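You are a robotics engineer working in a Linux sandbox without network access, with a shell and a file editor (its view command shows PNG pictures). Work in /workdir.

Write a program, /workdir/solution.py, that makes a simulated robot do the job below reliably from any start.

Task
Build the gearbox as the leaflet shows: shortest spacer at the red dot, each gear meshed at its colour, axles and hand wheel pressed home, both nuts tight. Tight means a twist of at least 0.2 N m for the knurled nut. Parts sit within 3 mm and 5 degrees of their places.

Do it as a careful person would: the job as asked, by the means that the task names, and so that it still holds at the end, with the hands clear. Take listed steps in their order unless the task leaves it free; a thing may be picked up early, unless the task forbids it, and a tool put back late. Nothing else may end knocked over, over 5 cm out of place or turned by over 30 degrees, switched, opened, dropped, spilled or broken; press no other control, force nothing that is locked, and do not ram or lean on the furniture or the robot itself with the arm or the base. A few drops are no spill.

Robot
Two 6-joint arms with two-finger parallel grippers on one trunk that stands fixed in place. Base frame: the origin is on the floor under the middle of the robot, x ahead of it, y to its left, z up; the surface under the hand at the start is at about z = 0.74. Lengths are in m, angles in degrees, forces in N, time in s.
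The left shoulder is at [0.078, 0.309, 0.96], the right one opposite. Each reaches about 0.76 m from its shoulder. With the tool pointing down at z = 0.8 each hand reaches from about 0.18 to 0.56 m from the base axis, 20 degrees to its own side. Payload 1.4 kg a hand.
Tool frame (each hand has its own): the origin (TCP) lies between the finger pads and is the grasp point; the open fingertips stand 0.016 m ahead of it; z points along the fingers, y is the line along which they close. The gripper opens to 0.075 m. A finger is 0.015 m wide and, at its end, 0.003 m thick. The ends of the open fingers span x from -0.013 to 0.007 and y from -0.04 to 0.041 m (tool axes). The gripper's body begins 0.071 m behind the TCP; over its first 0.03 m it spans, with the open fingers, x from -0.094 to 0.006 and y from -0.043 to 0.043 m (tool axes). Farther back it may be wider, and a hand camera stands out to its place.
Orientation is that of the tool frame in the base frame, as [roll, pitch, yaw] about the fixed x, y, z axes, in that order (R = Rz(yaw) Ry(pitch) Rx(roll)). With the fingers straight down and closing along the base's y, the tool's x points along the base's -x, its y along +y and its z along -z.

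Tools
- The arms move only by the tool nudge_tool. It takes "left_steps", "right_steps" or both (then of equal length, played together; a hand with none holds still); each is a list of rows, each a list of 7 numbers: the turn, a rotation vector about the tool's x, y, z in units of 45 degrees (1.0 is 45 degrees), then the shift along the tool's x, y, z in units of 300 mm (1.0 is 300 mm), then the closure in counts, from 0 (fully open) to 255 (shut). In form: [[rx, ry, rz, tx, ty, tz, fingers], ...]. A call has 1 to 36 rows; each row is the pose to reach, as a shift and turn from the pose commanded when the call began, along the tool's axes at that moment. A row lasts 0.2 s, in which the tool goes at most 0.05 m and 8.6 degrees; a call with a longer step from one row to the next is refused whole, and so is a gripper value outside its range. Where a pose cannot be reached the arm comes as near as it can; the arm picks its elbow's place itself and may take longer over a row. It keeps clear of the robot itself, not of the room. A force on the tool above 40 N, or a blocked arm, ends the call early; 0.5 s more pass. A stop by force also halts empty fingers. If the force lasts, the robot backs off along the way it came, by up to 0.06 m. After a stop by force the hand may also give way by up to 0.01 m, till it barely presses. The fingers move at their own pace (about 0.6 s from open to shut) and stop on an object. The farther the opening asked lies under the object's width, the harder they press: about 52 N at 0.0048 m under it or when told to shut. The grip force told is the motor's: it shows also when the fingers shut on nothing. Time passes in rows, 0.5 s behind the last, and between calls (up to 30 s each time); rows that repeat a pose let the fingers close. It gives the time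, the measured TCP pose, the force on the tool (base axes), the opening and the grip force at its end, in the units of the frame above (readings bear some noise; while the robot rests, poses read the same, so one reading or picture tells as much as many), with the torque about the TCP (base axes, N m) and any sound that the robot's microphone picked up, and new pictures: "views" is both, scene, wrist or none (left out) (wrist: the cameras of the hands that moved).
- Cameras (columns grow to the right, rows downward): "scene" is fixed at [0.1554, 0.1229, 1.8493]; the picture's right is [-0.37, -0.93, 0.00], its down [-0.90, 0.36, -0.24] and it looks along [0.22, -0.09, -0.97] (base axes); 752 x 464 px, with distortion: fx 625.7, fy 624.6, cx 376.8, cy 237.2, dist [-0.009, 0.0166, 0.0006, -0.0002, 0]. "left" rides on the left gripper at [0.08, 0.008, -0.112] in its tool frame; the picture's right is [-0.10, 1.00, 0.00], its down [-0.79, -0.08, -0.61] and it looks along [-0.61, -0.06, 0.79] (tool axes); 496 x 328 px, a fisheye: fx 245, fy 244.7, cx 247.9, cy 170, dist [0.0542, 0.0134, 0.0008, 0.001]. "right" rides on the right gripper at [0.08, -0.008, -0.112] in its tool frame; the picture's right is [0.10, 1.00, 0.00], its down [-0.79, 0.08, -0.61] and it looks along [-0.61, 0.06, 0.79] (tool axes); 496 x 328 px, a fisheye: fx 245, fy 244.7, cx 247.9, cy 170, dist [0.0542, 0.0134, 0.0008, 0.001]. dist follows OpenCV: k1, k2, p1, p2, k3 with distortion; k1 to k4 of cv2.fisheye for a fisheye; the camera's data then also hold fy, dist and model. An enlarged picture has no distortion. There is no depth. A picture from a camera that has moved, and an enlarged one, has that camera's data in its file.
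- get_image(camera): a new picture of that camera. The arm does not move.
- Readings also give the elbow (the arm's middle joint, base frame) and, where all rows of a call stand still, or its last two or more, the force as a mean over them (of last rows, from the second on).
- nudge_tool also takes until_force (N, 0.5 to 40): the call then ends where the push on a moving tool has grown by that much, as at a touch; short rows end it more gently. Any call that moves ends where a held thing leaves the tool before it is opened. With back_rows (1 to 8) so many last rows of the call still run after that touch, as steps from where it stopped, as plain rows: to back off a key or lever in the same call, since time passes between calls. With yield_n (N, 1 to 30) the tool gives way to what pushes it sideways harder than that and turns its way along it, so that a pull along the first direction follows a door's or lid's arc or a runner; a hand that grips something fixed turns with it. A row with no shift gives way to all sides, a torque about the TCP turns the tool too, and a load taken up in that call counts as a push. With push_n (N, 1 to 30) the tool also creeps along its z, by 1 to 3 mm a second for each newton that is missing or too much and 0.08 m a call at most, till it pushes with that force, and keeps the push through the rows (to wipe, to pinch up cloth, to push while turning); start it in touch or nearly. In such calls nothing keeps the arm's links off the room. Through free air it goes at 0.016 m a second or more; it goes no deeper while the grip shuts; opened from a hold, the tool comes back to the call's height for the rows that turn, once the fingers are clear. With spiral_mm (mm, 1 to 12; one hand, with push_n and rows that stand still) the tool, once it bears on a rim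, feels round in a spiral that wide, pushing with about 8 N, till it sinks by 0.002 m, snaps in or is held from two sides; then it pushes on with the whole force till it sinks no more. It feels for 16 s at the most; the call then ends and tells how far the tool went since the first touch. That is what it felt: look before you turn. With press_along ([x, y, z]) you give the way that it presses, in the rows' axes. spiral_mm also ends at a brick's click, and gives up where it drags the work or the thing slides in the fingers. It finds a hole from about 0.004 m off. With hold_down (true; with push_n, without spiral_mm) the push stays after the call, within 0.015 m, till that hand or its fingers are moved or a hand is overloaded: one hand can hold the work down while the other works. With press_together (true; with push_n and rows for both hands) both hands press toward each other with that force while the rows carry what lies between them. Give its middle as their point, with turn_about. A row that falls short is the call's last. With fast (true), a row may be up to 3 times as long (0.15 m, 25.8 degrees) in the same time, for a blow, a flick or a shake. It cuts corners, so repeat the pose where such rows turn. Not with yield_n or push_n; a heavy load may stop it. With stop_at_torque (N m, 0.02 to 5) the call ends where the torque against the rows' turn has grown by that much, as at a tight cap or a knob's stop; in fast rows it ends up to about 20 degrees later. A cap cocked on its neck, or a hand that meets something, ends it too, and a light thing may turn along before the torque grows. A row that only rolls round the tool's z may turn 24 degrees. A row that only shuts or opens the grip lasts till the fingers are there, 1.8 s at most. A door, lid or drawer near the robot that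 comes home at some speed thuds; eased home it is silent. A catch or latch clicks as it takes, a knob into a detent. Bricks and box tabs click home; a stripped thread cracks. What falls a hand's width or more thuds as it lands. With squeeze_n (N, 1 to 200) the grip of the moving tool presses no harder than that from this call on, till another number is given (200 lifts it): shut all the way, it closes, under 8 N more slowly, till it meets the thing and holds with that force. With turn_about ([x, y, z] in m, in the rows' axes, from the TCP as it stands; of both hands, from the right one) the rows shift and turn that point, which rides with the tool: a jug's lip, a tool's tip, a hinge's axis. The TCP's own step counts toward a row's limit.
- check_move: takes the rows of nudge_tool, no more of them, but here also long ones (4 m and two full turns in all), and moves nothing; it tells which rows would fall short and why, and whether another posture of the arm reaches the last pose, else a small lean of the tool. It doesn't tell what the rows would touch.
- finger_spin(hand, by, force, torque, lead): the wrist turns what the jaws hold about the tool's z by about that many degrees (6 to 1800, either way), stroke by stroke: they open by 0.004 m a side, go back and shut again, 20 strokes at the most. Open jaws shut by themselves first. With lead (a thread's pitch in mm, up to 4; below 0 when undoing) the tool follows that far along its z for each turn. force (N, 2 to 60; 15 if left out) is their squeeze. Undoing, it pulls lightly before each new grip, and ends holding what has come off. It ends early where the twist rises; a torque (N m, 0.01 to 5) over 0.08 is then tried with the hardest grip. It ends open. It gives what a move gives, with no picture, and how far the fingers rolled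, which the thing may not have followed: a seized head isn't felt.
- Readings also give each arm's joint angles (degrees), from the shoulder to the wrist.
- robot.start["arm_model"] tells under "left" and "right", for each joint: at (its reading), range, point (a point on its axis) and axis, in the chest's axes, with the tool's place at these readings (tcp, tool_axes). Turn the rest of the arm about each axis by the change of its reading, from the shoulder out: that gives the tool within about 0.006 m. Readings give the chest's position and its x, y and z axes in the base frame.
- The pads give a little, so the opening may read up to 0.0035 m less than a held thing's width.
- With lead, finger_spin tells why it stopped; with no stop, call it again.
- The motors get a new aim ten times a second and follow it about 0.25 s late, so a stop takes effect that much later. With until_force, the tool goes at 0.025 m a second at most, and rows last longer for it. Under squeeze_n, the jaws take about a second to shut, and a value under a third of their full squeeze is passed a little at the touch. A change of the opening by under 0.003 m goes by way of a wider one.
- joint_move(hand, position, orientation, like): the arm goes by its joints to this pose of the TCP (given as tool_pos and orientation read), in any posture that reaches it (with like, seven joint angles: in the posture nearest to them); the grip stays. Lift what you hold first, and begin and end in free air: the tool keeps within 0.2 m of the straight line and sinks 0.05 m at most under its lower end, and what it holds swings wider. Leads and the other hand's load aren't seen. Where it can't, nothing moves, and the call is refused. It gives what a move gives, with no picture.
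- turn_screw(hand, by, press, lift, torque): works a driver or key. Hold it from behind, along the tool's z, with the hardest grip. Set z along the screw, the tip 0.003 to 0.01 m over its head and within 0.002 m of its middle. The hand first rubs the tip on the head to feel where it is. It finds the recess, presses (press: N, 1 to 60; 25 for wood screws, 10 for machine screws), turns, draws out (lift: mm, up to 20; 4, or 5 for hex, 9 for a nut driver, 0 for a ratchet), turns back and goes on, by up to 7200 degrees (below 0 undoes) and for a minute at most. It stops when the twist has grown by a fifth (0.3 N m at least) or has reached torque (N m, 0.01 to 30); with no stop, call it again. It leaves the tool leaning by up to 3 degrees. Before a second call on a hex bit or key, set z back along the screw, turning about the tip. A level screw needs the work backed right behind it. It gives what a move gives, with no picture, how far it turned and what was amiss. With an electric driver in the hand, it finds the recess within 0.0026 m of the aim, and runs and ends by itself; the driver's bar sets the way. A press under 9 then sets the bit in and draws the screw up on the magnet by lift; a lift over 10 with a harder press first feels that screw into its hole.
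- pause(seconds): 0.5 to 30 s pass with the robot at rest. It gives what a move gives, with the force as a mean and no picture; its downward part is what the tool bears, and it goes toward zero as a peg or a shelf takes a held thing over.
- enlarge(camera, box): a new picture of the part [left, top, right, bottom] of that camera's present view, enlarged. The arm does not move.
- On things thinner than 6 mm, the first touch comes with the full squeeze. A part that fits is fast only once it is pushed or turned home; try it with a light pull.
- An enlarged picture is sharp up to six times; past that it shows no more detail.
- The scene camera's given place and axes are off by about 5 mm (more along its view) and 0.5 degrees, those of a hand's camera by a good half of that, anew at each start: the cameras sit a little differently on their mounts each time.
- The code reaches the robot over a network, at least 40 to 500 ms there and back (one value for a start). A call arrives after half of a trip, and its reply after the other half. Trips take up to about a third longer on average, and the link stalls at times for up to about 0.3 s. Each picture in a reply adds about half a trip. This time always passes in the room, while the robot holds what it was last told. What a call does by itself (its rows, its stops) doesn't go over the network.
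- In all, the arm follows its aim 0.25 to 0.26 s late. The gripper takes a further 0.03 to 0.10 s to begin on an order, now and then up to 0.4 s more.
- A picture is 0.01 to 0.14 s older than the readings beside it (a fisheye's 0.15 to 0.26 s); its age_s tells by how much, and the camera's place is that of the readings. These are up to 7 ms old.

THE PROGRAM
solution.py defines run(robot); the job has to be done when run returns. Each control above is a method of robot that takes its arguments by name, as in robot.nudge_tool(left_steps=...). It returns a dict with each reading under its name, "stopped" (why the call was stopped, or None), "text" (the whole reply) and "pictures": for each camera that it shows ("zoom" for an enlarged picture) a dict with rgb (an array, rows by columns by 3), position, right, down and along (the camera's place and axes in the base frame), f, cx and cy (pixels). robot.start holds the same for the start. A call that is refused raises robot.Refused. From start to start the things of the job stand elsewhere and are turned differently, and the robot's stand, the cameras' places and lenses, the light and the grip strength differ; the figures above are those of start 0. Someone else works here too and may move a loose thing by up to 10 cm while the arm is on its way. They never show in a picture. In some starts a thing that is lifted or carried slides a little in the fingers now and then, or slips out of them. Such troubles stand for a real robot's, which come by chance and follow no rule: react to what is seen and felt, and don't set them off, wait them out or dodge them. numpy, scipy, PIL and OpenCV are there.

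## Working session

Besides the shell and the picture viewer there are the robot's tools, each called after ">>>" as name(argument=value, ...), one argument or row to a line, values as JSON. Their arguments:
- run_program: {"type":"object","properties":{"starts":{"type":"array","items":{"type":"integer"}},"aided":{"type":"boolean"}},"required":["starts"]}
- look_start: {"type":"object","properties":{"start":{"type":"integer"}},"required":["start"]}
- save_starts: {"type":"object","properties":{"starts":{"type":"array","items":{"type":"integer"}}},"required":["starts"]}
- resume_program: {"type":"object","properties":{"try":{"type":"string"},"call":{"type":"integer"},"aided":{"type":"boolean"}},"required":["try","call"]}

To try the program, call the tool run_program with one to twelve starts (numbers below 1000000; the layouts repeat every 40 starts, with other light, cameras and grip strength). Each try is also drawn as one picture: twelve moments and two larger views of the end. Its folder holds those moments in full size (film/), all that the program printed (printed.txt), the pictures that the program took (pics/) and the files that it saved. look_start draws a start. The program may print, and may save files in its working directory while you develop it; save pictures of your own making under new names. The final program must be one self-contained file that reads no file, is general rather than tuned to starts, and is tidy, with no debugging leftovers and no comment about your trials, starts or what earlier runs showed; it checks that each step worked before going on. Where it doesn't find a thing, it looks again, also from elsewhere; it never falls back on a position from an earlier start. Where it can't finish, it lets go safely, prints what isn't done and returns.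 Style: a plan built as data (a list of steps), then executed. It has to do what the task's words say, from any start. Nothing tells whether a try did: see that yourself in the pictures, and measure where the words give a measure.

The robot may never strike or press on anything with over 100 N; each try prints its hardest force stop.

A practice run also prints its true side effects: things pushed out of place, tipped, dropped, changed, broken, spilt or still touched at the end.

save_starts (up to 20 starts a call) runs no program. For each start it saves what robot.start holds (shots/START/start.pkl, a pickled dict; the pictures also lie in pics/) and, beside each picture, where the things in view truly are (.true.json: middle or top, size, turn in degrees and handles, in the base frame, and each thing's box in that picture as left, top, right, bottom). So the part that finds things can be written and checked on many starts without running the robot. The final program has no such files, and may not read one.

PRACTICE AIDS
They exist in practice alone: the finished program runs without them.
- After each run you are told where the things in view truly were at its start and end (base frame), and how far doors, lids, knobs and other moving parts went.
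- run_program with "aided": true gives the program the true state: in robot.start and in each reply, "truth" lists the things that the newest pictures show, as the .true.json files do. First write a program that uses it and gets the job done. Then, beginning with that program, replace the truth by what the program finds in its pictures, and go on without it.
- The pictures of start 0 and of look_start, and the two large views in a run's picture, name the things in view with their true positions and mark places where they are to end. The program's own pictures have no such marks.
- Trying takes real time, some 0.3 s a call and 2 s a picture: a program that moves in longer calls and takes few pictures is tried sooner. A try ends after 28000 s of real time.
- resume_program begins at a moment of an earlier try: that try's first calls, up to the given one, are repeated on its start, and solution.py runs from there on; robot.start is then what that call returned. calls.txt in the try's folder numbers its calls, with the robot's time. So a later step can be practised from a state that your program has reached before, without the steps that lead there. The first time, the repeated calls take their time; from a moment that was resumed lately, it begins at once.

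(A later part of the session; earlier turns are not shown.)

```bash
cd /workdir && cat src/30_vision.py src/40_shapes.py src/45_parts.py
```

```text
# ---------------------------------------------------------------- pictures

# Hue, its half width (degrees) and the least saturation of each paint, with white made neutral.
PAINTS = {"red": (0, 11, 0.5), "orange": (21, 10, 0.6), "brass": (40, 11, 0.58),
          "yellow": (50, 10, 0.6), "green": (125, 30, 0.3), "teal": (183, 17, 0.35),
          "blue": (221, 19, 0.4), "purple": (275, 30, 0.3), "wood": (40, 10, 0.2)}


def camera_pose(data):
    axes = np.array([data["right"], data["down"], data["along"]], float).T
    return pose(1000 * np.array(data["position"]), rot(rotvec(axes)))


def lens_pixels(lens, points):
    """Pixels of points given in the camera's frame."""
    if lens.get("model") == "fisheye":
        off = np.hypot(points[..., 0], points[..., 1]) + 1e-9
        angle = np.arctan2(off, points[..., 2])
        scale = angle * np.polyval(np.r_[lens["dist"][::-1], 1], angle ** 2) / off
    else:
        scale = 1 / np.maximum(points[..., 2], 1e-3)
    return points[..., :2] * scale[..., None] * (lens["f"], lens.get("fy", lens["f"])) \
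        + (lens["cx"], lens["cy"])


def sample(image, pixels):
    """Values of an image at an (n, m, 2) array of pixels."""
    pixels = np.clip(pixels, -9, 9999).astype(np.float32)
    return np.concatenate([cv2.remap(image, pixels[i:i + 30000], None, cv2.INTER_LINEAR,
                                     borderMode=cv2.BORDER_REPLICATE)
                           for i in range(0, len(pixels), 30000)])


def ramp(values, low, high):
    return np.clip((values - low) / (high - low), 0, 1)


def paint_key(rgb, paint):
    """An image that is about one higher on things of this paint than beside them."""
    rgb = rgb.astype(np.float32)
    if paint == "white":
        return 3 * np.log(rgb.min(2) + 10)
    if paint == "black":
        return -1.1 * np.log(rgb.max(2) + 8)
    hue, saturation, value = cv2.split(cv2.cvtColor(rgb, cv2.COLOR_RGB2HSV))
    if paint == "grey":
        return ramp(saturation, 0.3, 0.2)
    middle, half, least = PAINTS[paint]
    return ramp(np.abs(wrap(hue - middle, 360)), half + 2, half - 2) \
        * ramp(saturation, least - 0.06, least + 0.06) * ramp(value, 12, 24)


def hidden(eye, points, solids, beyond=-0.8):
    """Which points lie behind any of these (pose, solid) pairs."""
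    result = np.zeros(len(points), bool)
    for at, solid in solids:
        back = inv(at)
        result |= solid.blocks(carry(back, eye), carry(back, points), beyond)
    return result


class Picture:
    """A hand camera's picture, with the pose from which it was taken."""

    def __init__(self, data, hand):
        self.lens, self.hand, self.read, self.width = data, hand, hand.read, hand.width
        self.rgb = cv2.GaussianBlur(data["rgb"].astype(np.float32), (0, 0), 0.7)
        self.size = np.array(self.rgb.shape[1::-1])
        self.keys = {}
        self.place()

    def place(self, shift=(0, 0, 0)):
        self.tool = pose(shift) @ true_tool(self.read, self.hand.foot, self.hand.error)
        self.camera = self.tool @ self.hand.mount
        self.eye = self.camera[:3, 3]

    def pixels(self, points):
        return lens_pixels(self.lens, carry(inv(self.camera), points))

    def pixel_size(self, point):
        return norm(point - self.eye) / self.lens["f"]

    def shows(self, points, solids=()):
        pixels = self.pixels(points)
        inside = ((pixels > 2) & (pixels < self.size - 3)).all(-1)
        return inside & ~hidden(self.eye, points, hand_solids(self.tool, self.width) + list(solids))

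    def key(self, paint):
        if paint not in self.keys:
            self.keys[paint] = paint_key(self.rgb / self.hand.white, paint)
        return self.keys[paint]

    def open_view(self):
        """A mask of the pixels that its own hand does not hide."""
        mask = np.ones(self.rgb.shape[:2], np.uint8)
        for at, solid in hand_solids(self.tool, self.width):
            corners = carry(at, solid.corners)
            between = (corners[:, None] + corners).reshape(-1, 3) / 2
            cv2.fillConvexPoly(mask, cv2.convexHull(self.pixels(between).astype(np.int32)), 0)
        return cv2.erode(mask, np.ones((7, 7)), borderValue=0)


# Points of edges, the way each edge runs, the way out of the thing, and whether it is its outline.
Edges = namedtuple("Edges", "points along outward outline")
Fit = namedtuple("Fit", "pose support information")


def joined(pieces):
    return Edges(*(np.concatenate(column) for column in zip(*pieces)))


def chosen(edges, mask):
    return Edges(*(column[mask] for column in edges))


def line_edges(start, end, outward, step=2.0, outline=True):
    start, end = np.asarray(start, float), np.asarray(end, float)
    count = max(1, int(round(norm(end - start) / step)))
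    points = start + (np.arange(count)[:, None] + 0.5) / count * (end - start)
    return Edges(points, np.tile(unit(end - start), (count, 1)),
                 np.tile(unit(np.asarray(outward, float)), (count, 1)), np.full(count, outline))


def ring_edges(middle, radius, hole=False, outline=True, arc=(0, 2 * np.pi)):
    count = max(3, int((14 + 2 * radius) * (arc[1] - arc[0]) / (2 * np.pi)))
    out = radial(arc[0] + (np.arange(count) + 0.5) / count * (arc[1] - arc[0]))
    return Edges(middle + radius * out, np.cross(UP, out), -out if hole else out,
                 np.full(count, outline))


def plate_edges(length, width, corner, height, step=4.0):
    pieces, x, y = [], length / 2, width / 2
    for quarter, (i, j) in enumerate(((1, 1), (-1, 1), (-1, -1), (1, -1))):
        pieces.append(ring_edges((i * (x - corner), j * (y - corner), height), corner,
                                 arc=(quarter * np.pi / 2, (quarter + 1) * np.pi / 2)))
    for s in (-1, 1):
        pieces.append(line_edges((corner - x, s * y, height), (x - corner, s * y, height),
                                 (0, s, 0), step))
        pieces.append(line_edges((s * x, corner - y, height), (s * x, y - corner, height),
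                                 (s, 0, 0), step))
    return joined(pieces)


def edges_in_view(picture, shape, at, solids):
    """The shape's edges that the picture shows, their pixels, and their outward normals there."""
    edges = shape.edges(carry(inv(at), picture.eye))
    edges = chosen(edges, picture.shows(carry(at, edges.points), solids))
    pixels, ahead, outside = (picture.pixels(carry(at, edges.points + 0.05 * way))
                              for way in (0, edges.along, edges.outward))
    normals = unit((ahead - pixels)[:, ::-1] * (1, -1))
    normals *= np.where(((outside - pixels) * normals).sum(1) < 0, -1, 1)[:, None]
    return edges, pixels, normals


def edge_weights(normals):
    """Weights by which the ends of a long thing count nearly as much as its sides."""
    weights = np.exp(8 * (normals @ normals.T - 1)).sum(1) ** -0.8
    return weights / weights.mean()


def outline_scores(picture, shape, at, shifts, slack, solids=()):
    """How well the outline shows (up to 1) with the shape shifted by each of `shifts`, and how
    many of its points are in view. An edge counts if it lies within `slack` of its place."""
    edges, _, normals = edges_in_view(picture, shape, at, solids)
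    keep = np.flatnonzero(edges.outline)
    if len(keep) < 6:
        return np.zeros(len(shifts)), 0
    some = keep[np.linspace(0, len(keep) - 1, min(len(keep), 90)).astype(int)]
    pixels = picture.pixels(carry(at, edges.points[some]) + shifts[:, None])
    across = max(1.3, slack / picture.pixel_size(at[:3, 3])) * normals[some]
    if shape.paint == "steel":
        inner, outer, before, after = (np.log(sample(picture.rgb, pixels + s * way) + 10)
                                       for way in (across, across[:, ::-1] * (1, -1)) for s in (-1, 1))
        contrast = np.tanh(3 * norm(inner - outer)) - 0.7 * np.tanh(3 * norm(before - after))
    else:
        key = picture.key(shape.paint)
        contrast = np.clip(sample(key, pixels - across) - sample(key, pixels + across), -1, 1)
    return np.average(contrast, 1, edge_weights(normals[some])), len(keep)


def shift_scores(pictures, shape, at, shifts, slack, solids=()):
    total = []
    for cue in shape.cues:
        scores, counts = zip(*(outline_scores(p, cue, at, shifts, slack, solids) for p in pictures))
        if sum(counts):
            total.append(np.average(scores, 0, counts))
    return np.mean(total, 0) if total else np.zeros(len(shifts))


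def best_shift(pictures, shape, at, shifts, slack, solids=()):
    """The shifted pose whose outline shows best over all pictures, and its score."""
    scores = shift_scores(pictures, shape, at, shifts, slack, solids)
    return pose(shifts[scores.argmax()]) @ at, scores.max()


def find_edges(picture, shape, edges, pixels, normals, reach):
    """How far out along its normal each edge is seen (pixels), and whether it is seen at all."""
    steps = span(reach + 1.5, 0.5)
    places = pixels[:, None] + steps[:, None] * normals[:, None]
    colours = sample(picture.rgb, places)
    change = norm(colours[:, 4:] - colours[:, :-4])
    strength = change / (colours[:, 2:-2].max(2) + 25)
    if shape.paint != "steel":
        key = sample(picture.key(shape.paint), places[:, :-4] - 1.5 * normals[:, None]) \
            - sample(picture.key(shape.paint), places[:, 4:] + 1.5 * normals[:, None])
        strength *= np.where(edges.outline[:, None], ramp(key, 0, 0.3), 1)
    peak = (change[:, 1:-1] >= change[:, :-2]) & (change[:, 1:-1] > change[:, 2:])
    merit = peak * np.tanh(strength[:, 1:-1] / 0.25) * (1 - 0.4 * (steps[3:-3] / reach) ** 2)
    row, best = np.arange(len(pixels)), merit.argmax(1) + 1
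    before, here, after = (change[row, best + i] for i in (-1, 0, 1))
    between = np.clip(0.5 * (before - after) / np.minimum(before - 2 * here + after, -1e-6), -1, 1)
    return steps[2:-2][best] + 0.5 * between, peak[row, best - 1] & (strength[row, best] > 0.07)


def fit(pictures, shape, at, spread, reaches, solids=(), start=None, trust=1.0):
    """Fits the shape's pose to its edges, beginning at `start`. `spread` says how far from `at` it
    may lie, along and about its own axes, and `reaches` how far edges are sought in each round.
    The support is the share of the edges in view that were found."""
    size = 6 + 2 * len(pictures)
    weak = np.r_[spread, [0.3 if len(pictures) > 1 else 1e-4] * (size - 6)]
    prior = np.diag(1 / np.maximum(weak, 1e-6) ** 2)
    state = np.zeros(size)
    if start is not None:
        state[:6] = untwist(inv(at) @ start)
    for reach in reaches:
        now, columns, total = at @ twist(state[:6]), [], 0
        for i, picture in enumerate(pictures):
            edges, pixels, normals = edges_in_view(picture, shape, now, solids)
            if len(pixels) < 4:
                continue
            grain, own = picture.pixel_size(now[:3, 3]), slice(6 + 2 * i, 8 + 2 * i)
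            width = max(2.0, reach / grain)
            miss, seen = find_edges(picture, shape, edges, pixels + state[own] / grain, normals, width)
            row = np.zeros((len(pixels), size))
            row[:, own] = normals / grain
            for j, nudge in enumerate(1e-4 * np.eye(6)):
                moved = picture.pixels(carry(at @ twist(state[:6] + nudge), edges.points))
                row[:, j] = ((moved - pixels) * normals).sum(1) / 1e-4
            columns.append((row[seen], miss[seen], np.full(seen.sum(), width / 4),
                            edge_weights(normals)[seen]))
            total += len(pixels)
        if total < 10:
            return Fit(at, 0.0, np.zeros((6, 6)))
        rows, misses, grains, shares = (np.concatenate(column) for column in zip(*columns))
        change = np.zeros(size)
        for soft in (4, 2, 1.5, 1, 1, 1):
            weights = trust / ((soft * grains) ** 2 + (misses - rows @ change) ** 2)
            information = rows.T @ (weights[:, None] * rows)
            change = np.linalg.solve(information + prior, rows.T @ (weights * misses) - prior @ state)
        state += change
    support = shares[np.abs(misses - rows @ change) < 2 * grains].sum() / total
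    return Fit(at @ twist(state[:6]), support, information[:6, :6])


# ---------------------------------------------------------------- shapes

class Shape:
    """A rigid thing: its paint, its convex pieces, and the edges that it shows to an eye."""

    def __init__(self, paint, solids, edges=None):
        self.paint, self.solids, self.fixed_edges = paint, solids, edges
        self.corners = np.vstack([solid.corners for solid in solids])
        self.height = self.corners[:, 2].max()
        self.cues = [self]              # the outlines by which it is sought

    def all_edges(self, eye):
        return self.fixed_edges

    def edges(self, eye):
        edges = self.all_edges(eye)
        own = [(np.eye(4), solid) for solid in self.solids]
        return chosen(edges, ~hidden(eye, edges.points + 0.1 * edges.outward, own))


class Round(Shape):
    """A stack of drums (radius, foot, top) on one axis, with circles (radius, height) on top."""

    def __init__(self, paint, drums, circles=(), chamfer=0.0):
        self.drums = [(radius, foot + chamfer, top - chamfer) for radius, foot, top in drums]
        super().__init__(paint, [Solid(np.vstack([drum(*d).corners, drum(r - chamfer, *z).corners]))
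                                 for d, (r, *z) in zip(self.drums, drums)])
        self.circles, self.radius = circles, max(d[0] for d in drums)

    def all_edges(self, eye):
        pieces = [ring_edges(height * UP, radius, outline=False) for radius, height in self.circles]
        facing = np.arctan2(eye[1], eye[0])
        for radius, foot, top in self.drums:
            half = np.arccos(min(1.0, radius / np.hypot(eye[0], eye[1])))
            near, far = (facing - half, facing + half), (facing + half, facing - half + 2 * np.pi)
            for level, open_face in ((top, eye[2] > top), (foot, eye[2] < foot)):
                if open_face:
                    pieces.append(ring_edges(level * UP, radius, arc=far))
                if half > 0:
                    pieces.append(ring_edges(level * UP, radius, outline=not open_face, arc=near))
            for out in radial(near) if half > 0 else ():
                pieces.append(line_edges(radius * out + foot * UP, radius * out + top * UP, out))
        edges = joined(pieces)
        own = [(np.eye(4), solid) for solid in self.solids]
        backed = hidden(eye, edges.points + 0.6 * edges.outward, own, beyond=200)
        return edges._replace(outline=edges.outline & ~backed)


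class Rod(Round):
    """A steel rod with chamfered ends. It is sought by its cap as much as by its sides."""

    def __init__(self, radius, length, chamfer):
        super().__init__("steel", [(radius, 0, length)], [(radius - chamfer, length)], chamfer)
        self.cues = [self, Shape("steel", self.solids, joined(
            [ring_edges(length * UP, radius - chamfer), ring_edges((length - chamfer) * UP, radius)]))]


def spacer(length):
    return Round("black", [(7, 0, length)], [(6.5, length), (4.9, length)], 0.5)


Teeth = namedtuple("Teeth", "count root top")
WHEEL_TEETH = Teeth(28, 25.4, 8.0)
PINION_TEETH = Teeth(12, 9.4, 22.0)
TOOTH = 4.2                     # a tooth's length


def tooth_edges(teeth):
    """The rim of a toothed wheel's upper face; one tooth points along x."""
    pieces, pitch, half = [], 2 * np.pi / teeth.count, 1.3 / teeth.root
    for angle in pitch * np.arange(teeth.count):
        pieces.append(ring_edges(teeth.top * UP, teeth.root, outline=False,
                                 arc=(angle + half, angle + pitch - half)))
    return joined(pieces)


class Gear(Shape):
    """A toothed wheel that carries a pinion or a plain hub."""

    def __init__(self, paint, hub=None):
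        self.teeth = [WHEEL_TEETH] if hub else [WHEEL_TEETH, PINION_TEETH]
        self.hub = Round(paint, [hub], [(4.9, hub[2])]) if hub else None
        rims = [tooth_edges(teeth) for teeth in self.teeth]
        if not hub:
            rims.append(ring_edges(PINION_TEETH.top * UP, 4.3, hole=True, outline=False))

        def drums(tooth):
            return [(WHEEL_TEETH.root + tooth, 0, WHEEL_TEETH.top),
                    hub or (PINION_TEETH.root + tooth, WHEEL_TEETH.top, PINION_TEETH.top)]
        super().__init__(paint, [drum(*d) for d in drums(TOOTH)], joined(rims))
        self.cues = [Round(paint, drums(0.7 * TOOTH))]
        self.radius = WHEEL_TEETH.root + TOOTH

    def all_edges(self, eye):
        if not self.hub:
            return self.fixed_edges
        edges = joined([self.fixed_edges, self.hub.all_edges(eye)])
        return edges._replace(outline=edges.outline & False)

    def phased(self, picture, at, solids=()):
        """The pose turned about its axis so that the teeth lie as the picture shows them."""
        turns, colours = np.arange(0, 90, 0.25) * DEG, np.log(picture.rgb + 10)
        merit = np.zeros(len(turns))
        solids = list(solids) + [(at, solid) for solid in self.solids]
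        angles = np.arange(0, 360, 1.0) * DEG
        for teeth in self.teeth:
            face, ring = (carry(at, (teeth.root + out) * radial(angles) + (teeth.top + 0.05) * UP)
                          for out in (-1.5, 1.6))
            seen = picture.shows(ring, solids) & picture.shows(face, solids)
            if seen.sum() < 40:
                continue
            face, ring = sample(colours, picture.pixels(np.array([face[seen], ring[seen]])))
            flat = np.exp(-norm(face - ring) / 0.25)
            wave = ((flat - flat.mean()) * np.exp(1j * teeth.count * angles[seen])).mean()
            merit += (wave * np.exp(-1j * teeth.count * turns)).real
        return at @ upright(0, 0, 0, wrap(turns[merit.argmax()], np.pi / 2))


def finger_edges(width):
    pieces = []
    for side in (-1, 1):
        def at(x, thick, z):
            return x, side * (width / 2 + thick), z
        pieces += [line_edges(at(5.7, 3.0, 12), at(5.7, 7.9, -14.5), (0, side, 0)),
                   line_edges(at(5.7, 7.9, -14.5), at(5.7, 18.7, -40), (0, side, 0)),
                   line_edges(at(-6.9, 0, 12), at(-19.4, 0, -1.5), (0, -side, 0)),
                   line_edges(at(-19.4, 0.05, -1.5), at(-47.4, 2.05, -32), (0, -side, 0)),
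                   line_edges(at(5.7, 0.4, 13.7), at(5.7, 2.2, 13.7), UP, 0.4)]
    return joined(pieces)


BASE = Shape("white", [block((-123, 123), (-38, 38), (-PLATE, -0.1))]
             + [drum(3, 0, STUD_TOP, x) for x in STUD_X],
             joined([plate_edges(250, 80, 12.3, 0)]
                    + [ring_edges((x, -31, 0), 5.95, hole=True) for x in AXLE_X]
                    + [ring_edges((x, 0, 0), 4.0, hole=True) for x in AXLE_X]))
BASE_RIM = Shape("white", BASE.solids[:1], plate_edges(250, 80, 12.3, 0))
AXLE = Rod(4, 88, 1.5)
STUD = Rod(3, STUD_TOP, 1.0)
PILLAR = Round("yellow", [(10, 0, 62)], [(9.5, 62), (3.9, 62)], 0.5)
NUT = Round("brass", [(12.3, 0, 10)], [(3.7, 10)])
HAND_WHEEL = Round("purple", [(21.6, 0, 16)])
BRIDGE = Shape("teal", [block((-117, 117), (-16.8, 16.8), (0, 5.9))],
               joined([plate_edges(236, 34, 5, 6)]
                      + [ring_edges((x, 0, 6), radius, hole=True, outline=False) for x, radius
                         in zip(STUD_X + AXLE_X, (3.8, 3.8, 4.8, 4.8, 4.8, 10))]))
SOCKETS = grid((81,), (-87.5, -32.5, 22.5, 77.5), (TRAY - TABLE,))
TRAY_RIM = Shape("grey", [block((-125, 125), (-125, 125), (0, TRAY - TABLE))]
                 + [block(*sides[::order], (0, 9)) for order in (-1, 1) for sides in
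                    (((-125, -120), (-125, 125)), ((120, 125), (-125, 125)))],
                 plate_edges(250, 250, 10, 6, 8))
AXLE_RACK = [block((x - 7, x + 7), (y - 7, y + 7), (0, 26)) for x, y, _ in SOCKETS] \
    + [block((6, 12), (y - 3, y + 3), (0, 12)) for _, y, _ in SOCKETS] \
    + [block(xs, (y - 5, y + 5), (0, top)) for y in (-35, 25)
       for xs, top in (((-97, -51), 15.5), ((-97, -92), 21), ((-56, -51), 21))]
GEAR_RACK = [block((82, 88), (y - 3, y + 3), (0, 18)) for y in (-85, -20)]
LEAFLET = Shape("grey", [block((0.4 * z, 180), (-212, 212), (0, z + 20)) for z in range(0, 280, 20)],
                joined([line_edges((0, -210, 2), (0, 210, 2), (-1, 0, 0), 8)]
                       + [line_edges((0, y, 2), (40, y, 102), (0, y, 0), 5) for y in (-212, 212)]))


# ---------------------------------------------------------------- the parts and the plan

# A kind of part: how many there are, its width in the fingers, and how far above its foot the
# fingertips end when they hold it.
Kind = namedtuple("Kind", "shape count width tips")
KINDS = {
    "axle": Kind(AXLE, 4, 8, 60),
    "12 mm spacer": Kind(spacer(12), 1, 14, 3),
    "24 mm spacer": Kind(spacer(24), 1, 14, 11),
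    "36 mm spacer": Kind(spacer(36), 1, 14, 20),
    "48 mm spacer": Kind(spacer(48), 1, 14, 30),
    "red gear": Kind(Gear("red"), 1, 26.3, 10),
    "blue gear": Kind(Gear("blue"), 1, 26.3, 10),
    "green gear": Kind(Gear("green"), 1, 26.3, 10),
    "orange gear": Kind(Gear("orange", hub=(9, 8, 34)), 1, 18, 16),
    "pillar": Kind(PILLAR, 2, 20, 38),
    "bridge": Kind(BRIDGE, 1, 34, -7),
    "nut": Kind(NUT, 2, 25.5, 2),
    "hand wheel": Kind(HAND_WHEEL, 1, 43, 3),
}


class Part:
    def __init__(self, name, at):
        self.name, self.kind, self.shape = name, KINDS[name], KINDS[name].shape
        self.pose = at                  # where it was last seen
        self.floor = at[2, 3]           # the height of what it stands on
        self.seat = None                # once it is mounted, its pose on the base plate


# A step: the part, its place along the plate, the heights of its foot over the plate where it
# first meets what it goes onto and where it ends, and how it is brought home.
Step = namedtuple("Step", "part x entry level action")
PLAN = [Step("axle", x, 0, AXLE_TOP - AXLE.height, "press") for x in AXLE_X] + [
    Step("12 mm spacer", AXLE_X[0], AXLE_TOP, 0, "slide"),
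    Step("24 mm spacer", AXLE_X[1], AXLE_TOP, 0, "slide"),
    Step("36 mm spacer", AXLE_X[2], AXLE_TOP, 0, "slide"),
    Step("48 mm spacer", AXLE_X[3], AXLE_TOP, 0, "slide"),
    Step("red gear", AXLE_X[0], AXLE_TOP, 12, "slide"),
    Step("blue gear", AXLE_X[1], AXLE_TOP, 24, "mesh"),
    Step("green gear", AXLE_X[2], AXLE_TOP, 36, "mesh"),
    Step("orange gear", AXLE_X[3], AXLE_TOP, 48, "mesh"),
    Step("pillar", STUD_X[0], STUD_TOP, 0, "slide"),
    Step("pillar", STUD_X[1], STUD_TOP, 0, "slide"),
    Step("bridge", 0, STUD_TOP, 62, "slide"),
    Step("nut", STUD_X[0], STUD_TOP, 68, "screw"),
    Step("nut", STUD_X[1], STUD_TOP, 68, "screw"),
    Step("hand wheel", AXLE_X[3], HUB_TOP, 70, "press"),
]
```

```bash
cd /workdir && cat src/50_calib.py src/60_bench.py src/65_search.py src/70_room.py
```

```text
# ---------------------------------------------------------------- calibration

class Calibration:
    """What is known of both arms' errors and of the base plate's place (x, y, yaw)."""

    def __init__(self, hands):
        self.hands, size = hands, len(ERROR_MEAN)
        self.slots = {hand: np.arange(i * size, (i + 1) * size) for i, hand in enumerate(hands)}
        self.mean = np.r_[ERROR_MEAN, ERROR_MEAN, 0, 0, 0]
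        self.covariance = np.diag(np.r_[ERROR_SPREAD, ERROR_SPREAD, 1e3, 1e3, 10] ** 2)
        self.state = self.mean.copy()
        self.pending = []

    @staticmethod
    def base_pose(state):
        return upright(state[-3], state[-2], TABLE + PLATE, state[-1])

    @property
    def base(self):
        return self.base_pose(self.state)

    def base_may_have_moved(self, by, to=None):
        self.settle()
        self.covariance[-3:, -3:] += np.diag([by, by, by / 100]) ** 2
        if to is not None:
            self.state[-3:] = self.mean[-3:] = to[0, 3], to[1, 3], yaw_of(to)

    def saw_base(self, picture, found):
        hand, seen = picture.hand, inv(picture.camera) @ found.pose
        lever = np.eye(6)
        lever[:3, 3:] = np.cross(np.eye(3), carry(inv(found.pose), picture.tool[:3, 3] + 100 * UP))
        play = lever @ np.diag([0.2] * 3 + [0.06 * DEG] * 3) ** 2 @ lever.T
        noise = 2 * np.linalg.inv(found.information + 1e-6 * np.eye(6)) + play
        scale = np.linalg.inv(np.linalg.cholesky(noise))

        def miss(state):
            error = state[self.slots[hand]]
            camera = true_tool(read, hand.foot, error) @ hand.read_mount @ twist(error[MOUNT_ERROR])
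            return scale @ untwist(inv(self.base_pose(state)) @ camera @ seen)
        read = picture.read
        self.add(hand, miss)

    def saw_fingers(self, picture, found):
        hand, seen = picture.hand, inv(picture.camera) @ found.pose
        noise = 4 * np.linalg.inv(found.information + 1e-6 * np.eye(6)) \
            + np.diag([0.15, 0.05, 0.2] + [0.2 * DEG] * 3) ** 2
        scale = np.linalg.inv(np.linalg.cholesky(noise))
        self.add(hand, lambda state: scale @ untwist(
            hand.read_mount @ twist(state[self.slots[hand]][MOUNT_ERROR]) @ seen))

    def add(self, hand, miss):
        """Takes one more measurement in; those since the last `settle` are weighed afresh."""
        self.pending.append((np.r_[self.slots[hand], len(self.state) + np.arange(-3, 0)], miss))
        prior = np.linalg.inv(self.covariance)
        for _ in range(2):
            information, pull = prior.copy(), prior @ (self.mean - self.state)
            for slots, measured in self.pending:
                now = measured(self.state)
                rows = np.array([measured(self.state + nudge) - now
                                 for nudge in 1e-6 * np.eye(len(self.state))[slots]]) / 1e-6
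                information[np.ix_(slots, slots)] += rows @ rows.T
                pull[slots] -= rows @ now
            self.state = self.state + np.linalg.solve(information, pull)
        self.information = information
        for each, slots in self.slots.items():
            each.error = self.state[slots]

    def settle(self):
        if self.pending:
            self.mean, self.covariance = self.state.copy(), np.linalg.inv(self.information)
            self.pending = []


# ---------------------------------------------------------------- getting to know the bench

BASE_CORNERS = grid((-128, 128), (-43, 43), (0,))


def swing(hand, tool, **options):
    """Goes to a pose with all joints turning evenly."""
    return hand.move(*joint_path(hand, hand.tool, tool), step=40, **options)


def joint_path(hand, start, end):
    first, last = (inverse(hand.reading_for(tool), hand.foot) for tool in (start, end))
    count = 1 + int(max(np.abs(last - first).max() / (5 * DEG), norm(end[:3, 3] - start[:3, 3]) / 25))
    return [true_tool(forward(first + (last - first) * (i + 1) / count, hand.foot), hand.foot,
                      hand.error) for i in range(count)]


def post(hand, bearing, out, height, yaw=0.0, lean=0.0):
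    """A pose told from the arm's foot, with angles in degrees, counted toward its own side."""
    bearing, yaw = hand.side * bearing * DEG, hand.side * yaw * DEG
    place = np.r_[(hand.foot + out * radial(bearing))[:2], height]
    return pose(place, tool_turn(bearing + yaw, lean * DEG))


def home(hand):
    return post(hand, 35, 230, 990, -35)


def base_candidates(picture, near, reach, yaws, heights=(0,)):
    """Poses of the base plate whose outline shows best, the best first."""
    found, shifts = [], grid(span(reach, 8), span(reach, 8), heights)
    for yaw in yaws:
        found.append(best_shift([picture], BASE_RIM, upright(*near, TABLE + PLATE, yaw), shifts, 7))
    return [at for at, _ in sorted(found, key=lambda f: -f[1])[:4]]


def dot_contrast(picture, base):
    key = picture.key("white")
    plain, dotted = (sample(key, picture.pixels(carry(base, grid(AXLE_X, (y,), (0,))))[None])
                     for y in (31, -31))
    return np.median(plain - dotted)


def fit_base(picture, base, loose, solids=()):
    """Fits the plate in all six ways; it is expected within `loose` mm."""
    reaches = [r for r in (9, 9, 6, 4, 2.5) if r <= loose] + [1.5, 0.8, 0.5]
    return fit([picture], BASE, base, [2 * loose] * 3 + [loose * DEG] * 3, reaches, solids)


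def search_base(picture, near, reach):
    best = None
    for guess in base_candidates(picture, near, reach, np.arange(0, 180, 4) * DEG, (-25, 0, 25)):
        for flip in (0, np.pi):
            found = fit_base(picture, guess @ upright(0, 0, 0, flip), 10)
            if found.support > 0.55 and dot_contrast(picture, found.pose) > 0.7 \
                    and (best is None or found.support > best.support):
                best = found
    return best


def first_sight(hand, calibration):
    """Finds the base plate while the arm's errors are still unknown."""
    for bearing, out, yaw, lean in ((-35, 270, 0, 18), (-45, 300, -10, 25), (-25, 330, -20, 15),
                                    (-50, 280, 15, 10)):
        swing(hand, post(hand, bearing, out, 1030, yaw, lean), opening=FULL_OPEN)
        found = search_base(hand.look(), (450, 50), 240)
        if found is None:
            continue
        picture = hand.look(carry(found.pose, BASE_CORNERS))
        found = fit_base(picture, found.pose, 6)
        if found.support > 0.6:
            white = sample(picture.rgb, picture.pixels(
                carry(found.pose, grid(span(90, 10), (-15, 15, 25), (0,))))[None])[0]
            hand.white = np.median(white / white.mean(1, keepdims=True), 0)
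            if not calibration.state[-3:].any():
                calibration.base_may_have_moved(0, found.pose)
            calibration.saw_base(picture, found)
            return
    raise Trouble("the base plate is not to be seen")


def calibration_poses(hand, base, count):
    """Poses that show the base plate, as unlike in their joint angles as may be."""
    random, tools, angles = np.random.default_rng(0), [], []
    corners = carry(base, BASE_CORNERS)
    for _ in range(4000):
        x, y, z, yaw, lean, roll = random.uniform((-200, -60, 905, -105, -12, -14),
                                                  (20, 260, 980, 105, 35, 14))
        place = np.array([base[0, 3] + x, base[1, 3] + hand.side * y, z])
        tool = pose(place, tool_turn(hand.bearing(place) + yaw * DEG, lean * DEG)
                    @ rot((roll * DEG, 0, 0)))
        pixels = lens_pixels(hand.lens, carry(inv(tool @ hand.mount), corners))
        in_view = (pixels > (30, 15)).all() and (pixels < (465, 190)).all()
        if in_view and place[0] > 260 and hand.room(tool) > 8 * DEG:
            tools.append(tool)
            angles.append(hand.angles_for(tool) * (1.5, 1, 1, 1.5, 2, 0.8))
    gaps, taken = np.full(len(tools), np.inf), [np.argmin(norm(angles - hand.angles_for(hand.tool)))]
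    while len(taken) < count:
        gaps = np.minimum(gaps, norm(angles - angles[taken[-1]]))
        taken.append(np.argmax(gaps))
    return [tools[i] for i in taken]


def calibrate(hand, calibration):
    """Learns the arm's errors from views of the base plate and of its own fingertips."""
    first_sight(hand, calibration)
    pictures = []
    for number, tool in enumerate(calibration_poses(hand, calibration.base, 9)):
        swing(hand, tool)
        wide, base = hand.look(), calibration.base
        pictures.append(wide)
        guess = base_candidates(wide, base[:2, 3], 40, yaw_of(base) + span(8, 2) * DEG)[0]
        found = fit_base(wide, guess, 10)
        picture = hand.look(carry(found.pose, BASE_CORNERS))
        found = fit_base(picture, found.pose, 4)
        if found.support > 0.6:
            calibration.saw_base(picture, found)
    return pictures


def measure_fingers(hand, calibration):
    picture = hand.look(carry(hand.tool, grid((0,), (-48, 48), (-40, 20))))
    shape = Shape("black", [block((0, 1), (0, 1), (-201, -200))], finger_edges(picture.width))
    picture.width = 1000
    guess, _ = best_shift([picture], shape, picture.tool, grid(*[span(9, 1.5)] * 3), 1.2)
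    found = fit([picture], shape, guess, [3] * 3 + [0.4 * DEG] * 3, (2, 1.2, 0.6, 0.5))
    if found.support > 0.75:
        calibration.saw_fingers(picture, found)
    return found.support > 0.75


SURVEY = ((-30, 230, 0), (-30, 400, 15), (-5, 410, 20), (25, 400, 15), (35, 250, 0), (0, 240, 0),
          (0, 330, 8))


# ---------------------------------------------------------------- finding things

MAP_STEP = 2.5
MAP_X, MAP_Y = np.arange(150, 850, MAP_STEP), np.arange(-650, 720, MAP_STEP)


def bench_map(pictures, height, xs=MAP_X, ys=MAP_Y, count=7):
    """The bench from above: at each place the middle colour of the nearest views."""
    places = grid(xs, ys, (height,)).reshape(len(xs), len(ys), 3)
    colours, distances = [], []
    for picture in pictures:
        pixels = picture.pixels(places)
        colours.append(sample(picture.rgb, pixels) / picture.hand.white.astype(np.float32))
        distances.append(np.where(sample(picture.open_view(), pixels), norm(places - picture.eye),
                                  np.inf))
    nearest = np.argsort(distances, 0)[:count]
    seen = np.isfinite(np.take_along_axis(np.array(distances), nearest, 0))[..., None]
    colours = np.sort(np.where(seen, np.take_along_axis(np.array(colours), nearest[..., None], 0),
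                               255), 0)
    return np.take_along_axis(colours, np.maximum(seen.sum(0) - 1, 0)[None] // 2, 0)[0]


def map_blobs(colours, shape, count):
    """Places of the map that look most like a thing of this shape's paint and size."""
    key = paint_key(colours, shape.paint)
    size = np.ptp(shape.corners[:, 1]) / MAP_STEP
    level = cv2.GaussianBlur(key, (0, 0), size / 4) - cv2.GaussianBlur(key, (0, 0), size)
    peaks = np.argwhere(level == cv2.dilate(level, np.ones((int(size), int(size)))))
    peaks = peaks[np.argsort(-level[tuple(peaks.T)])[:count]]
    return np.c_[MAP_X[peaks[:, 0]], MAP_Y[peaks[:, 1]]]


def map_match(colours, shape, yaws, count):
    """The poses on the bench at which the shape's outline shows best in the map."""
    key, edges = paint_key(colours, shape.paint), shape.fixed_edges
    edges, scores = chosen(edges, edges.outline & (edges.points[:, 2] < 50)), []
    for yaw in yaws:
        kernel = np.zeros((201, 201), np.float32)
        for side in (-1, 1):
            points = (edges.points + 7 * side * edges.outward) @ rot(yaw * UP).T
            np.add.at(kernel, tuple(np.round(points[:, :2].T / MAP_STEP).astype(int) + 100), -side)
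        scores.append(cv2.filter2D(cv2.GaussianBlur(key, (0, 0), 2), -1, kernel) / len(points))
    scores, found = np.array(scores), []
    for _ in range(count):
        turn, i, j = np.unravel_index(scores.argmax(), scores.shape)
        found.append((upright(MAP_X[i], MAP_Y[j], TABLE, yaws[turn]), scores.max()))
        scores[:, max(0, i - 90):i + 90, max(0, j - 90):j + 90] = -1
    return found


def nearest_views(pictures, points, solids=(), count=6):
    showing = [p for p in pictures if p.shows(points, solids).mean() > 0.7]
    return sorted(showing, key=lambda p: norm(p.eye - points.mean(0)))[:count]


class Bench:
    """Where everything stands."""

    def __init__(self, base):
        self.base = base
        self.trays, self.fixtures, self.parts = [], [], []

    def move_base(self, to):
        self.base = to
        for part in self.parts:
            if part.seat is not None:
                part.pose = to @ part.seat

    def mounted(self, step):
        return next(part for part in self.parts if part.name == step.part and part.seat is not None
                    and abs(part.seat[0, 3] - step.x) < 5)

    def solids(self, *without):
        solids = self.fixtures + [(self.base, solid) for solid in BASE.solids if solid not in without]
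        for part in self.parts:
            if part not in without:
                solids += [(part.pose, solid) for solid in part.shape.solids]
        return solids

    def standing(self, place, yaw=0.0):
        """The pose of a thing that stands at this place, on a tray or on the bench top."""
        on_tray = any(np.abs(carry(inv(tray), (*place[:2], TABLE))).max() < 122 for tray in self.trays)
        return upright(*place[:2], TRAY if on_tray else TABLE, yaw)

    def covered(self, at, *without):
        """Whether another part stands at this place."""
        others = [(part.pose, solid) for part in self.parts if part not in without
                  for solid in part.shape.solids]
        return hidden(at[:3, 3] + 500 * UP, at[None, :3, 3], others)[0]

    def sighting(self, pictures, shape, at, reach):
        """The pose near this one at which the pictures show the shape best, and its score."""
        solids = self.solids()
        views = nearest_views(pictures, carry(at, shape.corners[::5] * (1, 1, 0) + shape.height * UP),
                              solids)
        if not views:
            return at, 0.0
        at, _ = best_shift(views, shape, at, grid(span(reach, 3), span(reach, 3), (0,)), 3.5, solids)
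        return best_shift(views, shape, at, grid(span(3, 1), span(3, 1), (0,)), 2.5, solids)

    def take_stock(self, pictures):
        colours = bench_map(pictures, TRAY + 3)
        self.bare = paint_key(colours, "wood") > 0.5
        self.trays = [fit(sorted(pictures, key=lambda p: norm(p.eye - at[:3, 3]))[:10], TRAY_RIM, at,
                          (9, 9, 0, 0, 0, 0.1), (6, 4, 3)).pose
                      for at, _ in map_match(colours, TRAY_RIM, span(20, 2) * DEG, 2)]
        (leaflet, score), = map_match(colours, LEAFLET, span(30, 2) * DEG, 1)
        self.fixtures = [(leaflet, solid) for solid in LEAFLET.solids]
        self.trays.sort(key=lambda at: -at[1, 3])
        for tray, rack in zip(self.trays, (AXLE_RACK, GEAR_RACK)):
            self.fixtures += [(tray, solid) for solid in TRAY_RIM.solids + rack]
        self.scores = [score]
        for paint in dict.fromkeys(kind.shape.paint for kind in list(KINDS.values())[::-1]):
            names = [name for name, kind in KINDS.items() if kind.shape.paint == paint
                     for _ in range(kind.count)]
            shape = KINDS[names[0]].shape
            if shape is AXLE:
                guesses = [pose(place) for place in carry(self.trays[0], SOCKETS)]
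            elif shape is BRIDGE:
                guesses = [raised(at, 16) for at, _ in map_match(
                    bench_map(pictures, TABLE + 22), shape, span(90, 2) * DEG, 1)]
            else:
                guesses = [self.standing(place) for place in map_blobs(colours, shape, 3 * len(names) + 2)]
            found = [[self.sighting(pictures, KINDS[name].shape, at, 15) for name in dict.fromkeys(names)]
                     * KINDS[names[0]].count for at in guesses]
            distinct, taken = [], []
            for options in sorted(found, key=lambda options: -max(score for _, score in options)):
                at = max(options, key=lambda option: option[1])[0]
                if all(norm(at[:2, 3] - other[:2, 3]) > 13 for other in taken) and not self.covered(at):
                    taken.append(at)
                    distinct.append(options)
            scores = np.array([[score for _, score in options] for options in distinct])
            for i, j in zip(*linear_sum_assignment(scores, maximize=True)):
                self.parts.append(Part(names[j], distinct[i][j][0]))
                self.scores.append(scores[i, j]); scores[i] = 0
            self.scores.append(-scores.max())


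# ---------------------------------------------------------------- keeping clear

FINGER_SKIN = np.vstack([solid.skin(step) for solid, step in zip(FINGERS[1], (2.5, 4, 5, 6))])
BODY_SKIN = np.vstack([solid.skin(6) for solid in HAND_BODY + [CAMERA_STALK]])
MOTOR_SKIN = WRIST_MOTOR.skin(20)
LIMB_RADIUS = 42.0
MARGINS = (1, 2, 4, 7, 12)


def hand_skin(tool, *widths):
    fingers = [(FINGER_SKIN + (0, width / 2, 0)) * (1, side, 1) for width in widths for side in (-1, 1)]
    return carry(tool, np.vstack(fingers + [BODY_SKIN]))


def arm_skin(hand, tool):
    links = pose(hand.foot) @ twist(hand.error[16:]) @ link_poses(hand.angles_for(tool), np.zeros(3))
    points = [carry(links[3], MOTOR_SKIN)]
    for i in (1, 2):
        line = carry(links[i], np.linspace(JOINT_POINTS[i], JOINT_POINTS[i + 1], 24))
        points += [line + LIMB_RADIUS * (np.sin(a) * links[i][:3, 1] - np.cos(a) * UP)
                   for a in span(1.2, 0.3)]
    return np.vstack(points)


class Relief:
    """How high things stand on each square millimetre of the bench, widened by each margin."""

    CORNER, SIZE = np.array([0, -800]), np.array([1000, 1600])

    def __init__(self, solids):
        heights = np.full(self.SIZE, TABLE, np.float32)
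        for corners in sorted((carry(at, solid.corners) for at, solid in solids),
                              key=lambda corners: corners[:, 2].max()):
            cv2.fillConvexPoly(heights, cv2.convexHull(self.cells(corners)[:, ::-1]),
                               corners[:, 2].max())
        self.heights = np.stack([cv2.dilate(heights, cv2.getStructuringElement(
            cv2.MORPH_ELLIPSE, (2 * margin + 1,) * 2)) for margin in MARGINS], -1)

    def cells(self, points):
        return np.clip(np.round(points[:, :2] - self.CORNER), 0, self.SIZE - 1).astype(np.int32)

    def margin(self, points, low=None):
        """The widest margin by which the points stay clear, or 0. Points near the height `low`
        need it only to the sides."""
        share = 1 if low is None else ramp(points[:, 2:], low + 8, low + 40)
        clear = points[:, 2:] - share * np.array(MARGINS) > self.heights[tuple(self.cells(points).T)]
        return max(clear.all(0) * MARGINS)


def travel(hand, goal, bench, **options):
    """Lifts the hand as far as need be, swings it over to the goal, and lowers it there."""
    relief, start = Relief(bench.solids(hand.holds)), hand.tool
    width = max(hand.width, options.get("opening", 0))
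    load = np.zeros((0, 3)) if hand.holds is None else carry(
        hand.grip, np.vstack([solid.skin(4) for solid in hand.holds.shape.solids]))
    for height in np.arange(min(start[2, 3], goal[2, 3]), 1060, 8):
        ends = [in_reach(hand, raised(end, max(0, height - end[2, 3]))) for end in (start, goal)]
        path = [ends[0]] + joint_path(hand, *ends)
        if all(relief.margin(np.vstack([hand_skin(tool, width), arm_skin(hand, tool),
                                        carry(tool, load)])) == MARGINS[-1] for tool in path):
            return hand.move(*path, goal, **options)
    raise Trouble("there is no free way for the arm")


def in_reach(hand, tool):
    """The pose, with the tool leant outward by as much as the arm needs to reach it."""
    for lean in np.arange(0, 30, 2) * DEG:
        leant = turned(tool, lean * np.cross(radial(hand.bearing(tool[:3, 3])), UP), tool[:3, 3])
        if hand.room(leant) > 1.5 * DEG:
            return leant
    return tool


# ---------------------------------------------------------------- choosing a grip

PAD = np.array([-1.0, 0.0, 9.0])        # the point of the tool that a held part's axis runs through
GAP = 4.5                               # between a part and each open finger
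MARGIN_COST = dict(zip((0,) + MARGINS, (np.inf, 6, 2.5, 0.8, 0.25, 0)))


def holding_pose(kind, at, yaw, lean):
    """Where the tool holds an upright part."""
    turn = tool_turn(yaw, lean)
    below = -((FINGERS[1][0].corners - PAD) @ turn[2]).min()
    return pose(at[:3, 3] + (kind.tips + below) * UP - turn @ PAD, turn)


def pose_cost(hand, kind, tool, rise, relief, gap=GAP):
    room = hand.room(tool, raised(tool, rise))
    if room < 3 * DEG:
        return np.inf
    skin = np.vstack([hand_skin(tool, kind.width, kind.width + 2 * gap), arm_skin(hand, tool)])
    return MARGIN_COST[relief.margin(skin, skin[:, 2].min())] + ramp(room, 25 * DEG, 0) \
        + 0.1 * hand.angles_for(tool)[5] ** 2


def grip_yaws(part, at):
    """The ways the tool may face to hold the part at this pose."""
    if part.shape is BRIDGE:
        return yaw_of(at) + np.array([0, np.pi])
    if PINION_TEETH in getattr(part.shape, "teeth", ()):
        return yaw_of(at) + np.arange(15, 360, 30) * DEG
    return np.arange(0, 360, 10) * DEG


def best_hold(hand, part, at, yaws, lean, rise, relief, gap=GAP):
    """The cost and the yaw of the best way to hold the part at this pose and lift it by `rise`."""
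    return min((pose_cost(hand, part.kind, holding_pose(part.kind, at, yaw, lean), rise, relief, gap),
                yaw) for yaw in yaws)


Route = namedtuple("Route", "cost hand part lean pick_yaw place_yaw drop")


def direct_routes(hands, part, step, bench):
    relief, seat = Relief(bench.solids(part)), bench.base @ upright(step.x, 0, step.level)
    pairs = [(grip_yaws(part, part.pose), np.arange(0, 360, 10) * DEG)]
    if part.shape is BRIDGE:
        pairs = list(zip(grip_yaws(part, part.pose)[:, None], grip_yaws(part, seat)[:, None]))
    for hand, lean, (picks, places) in itertools.product(hands, np.arange(0, 56, 5) * DEG, pairs):
        pick = best_hold(hand, part, part.pose, picks, lean, 35, relief)
        if pick[0] == np.inf:
            continue
        for drop in (0, 8, 16, 24) if "spacer" in part.name else (0,):
            place = best_hold(hand, part, raised(seat, drop), places, lean,
                              step.entry + 10 - step.level - drop, relief, 2.5)
            liked = (20 if part.shape is AXLE else 0) * DEG
            yield Route(pick[0] + place[0] + drop / 12 + abs(lean - liked) / (25 * DEG), hand, part,
                        lean, pick[1], place[1], drop)
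```

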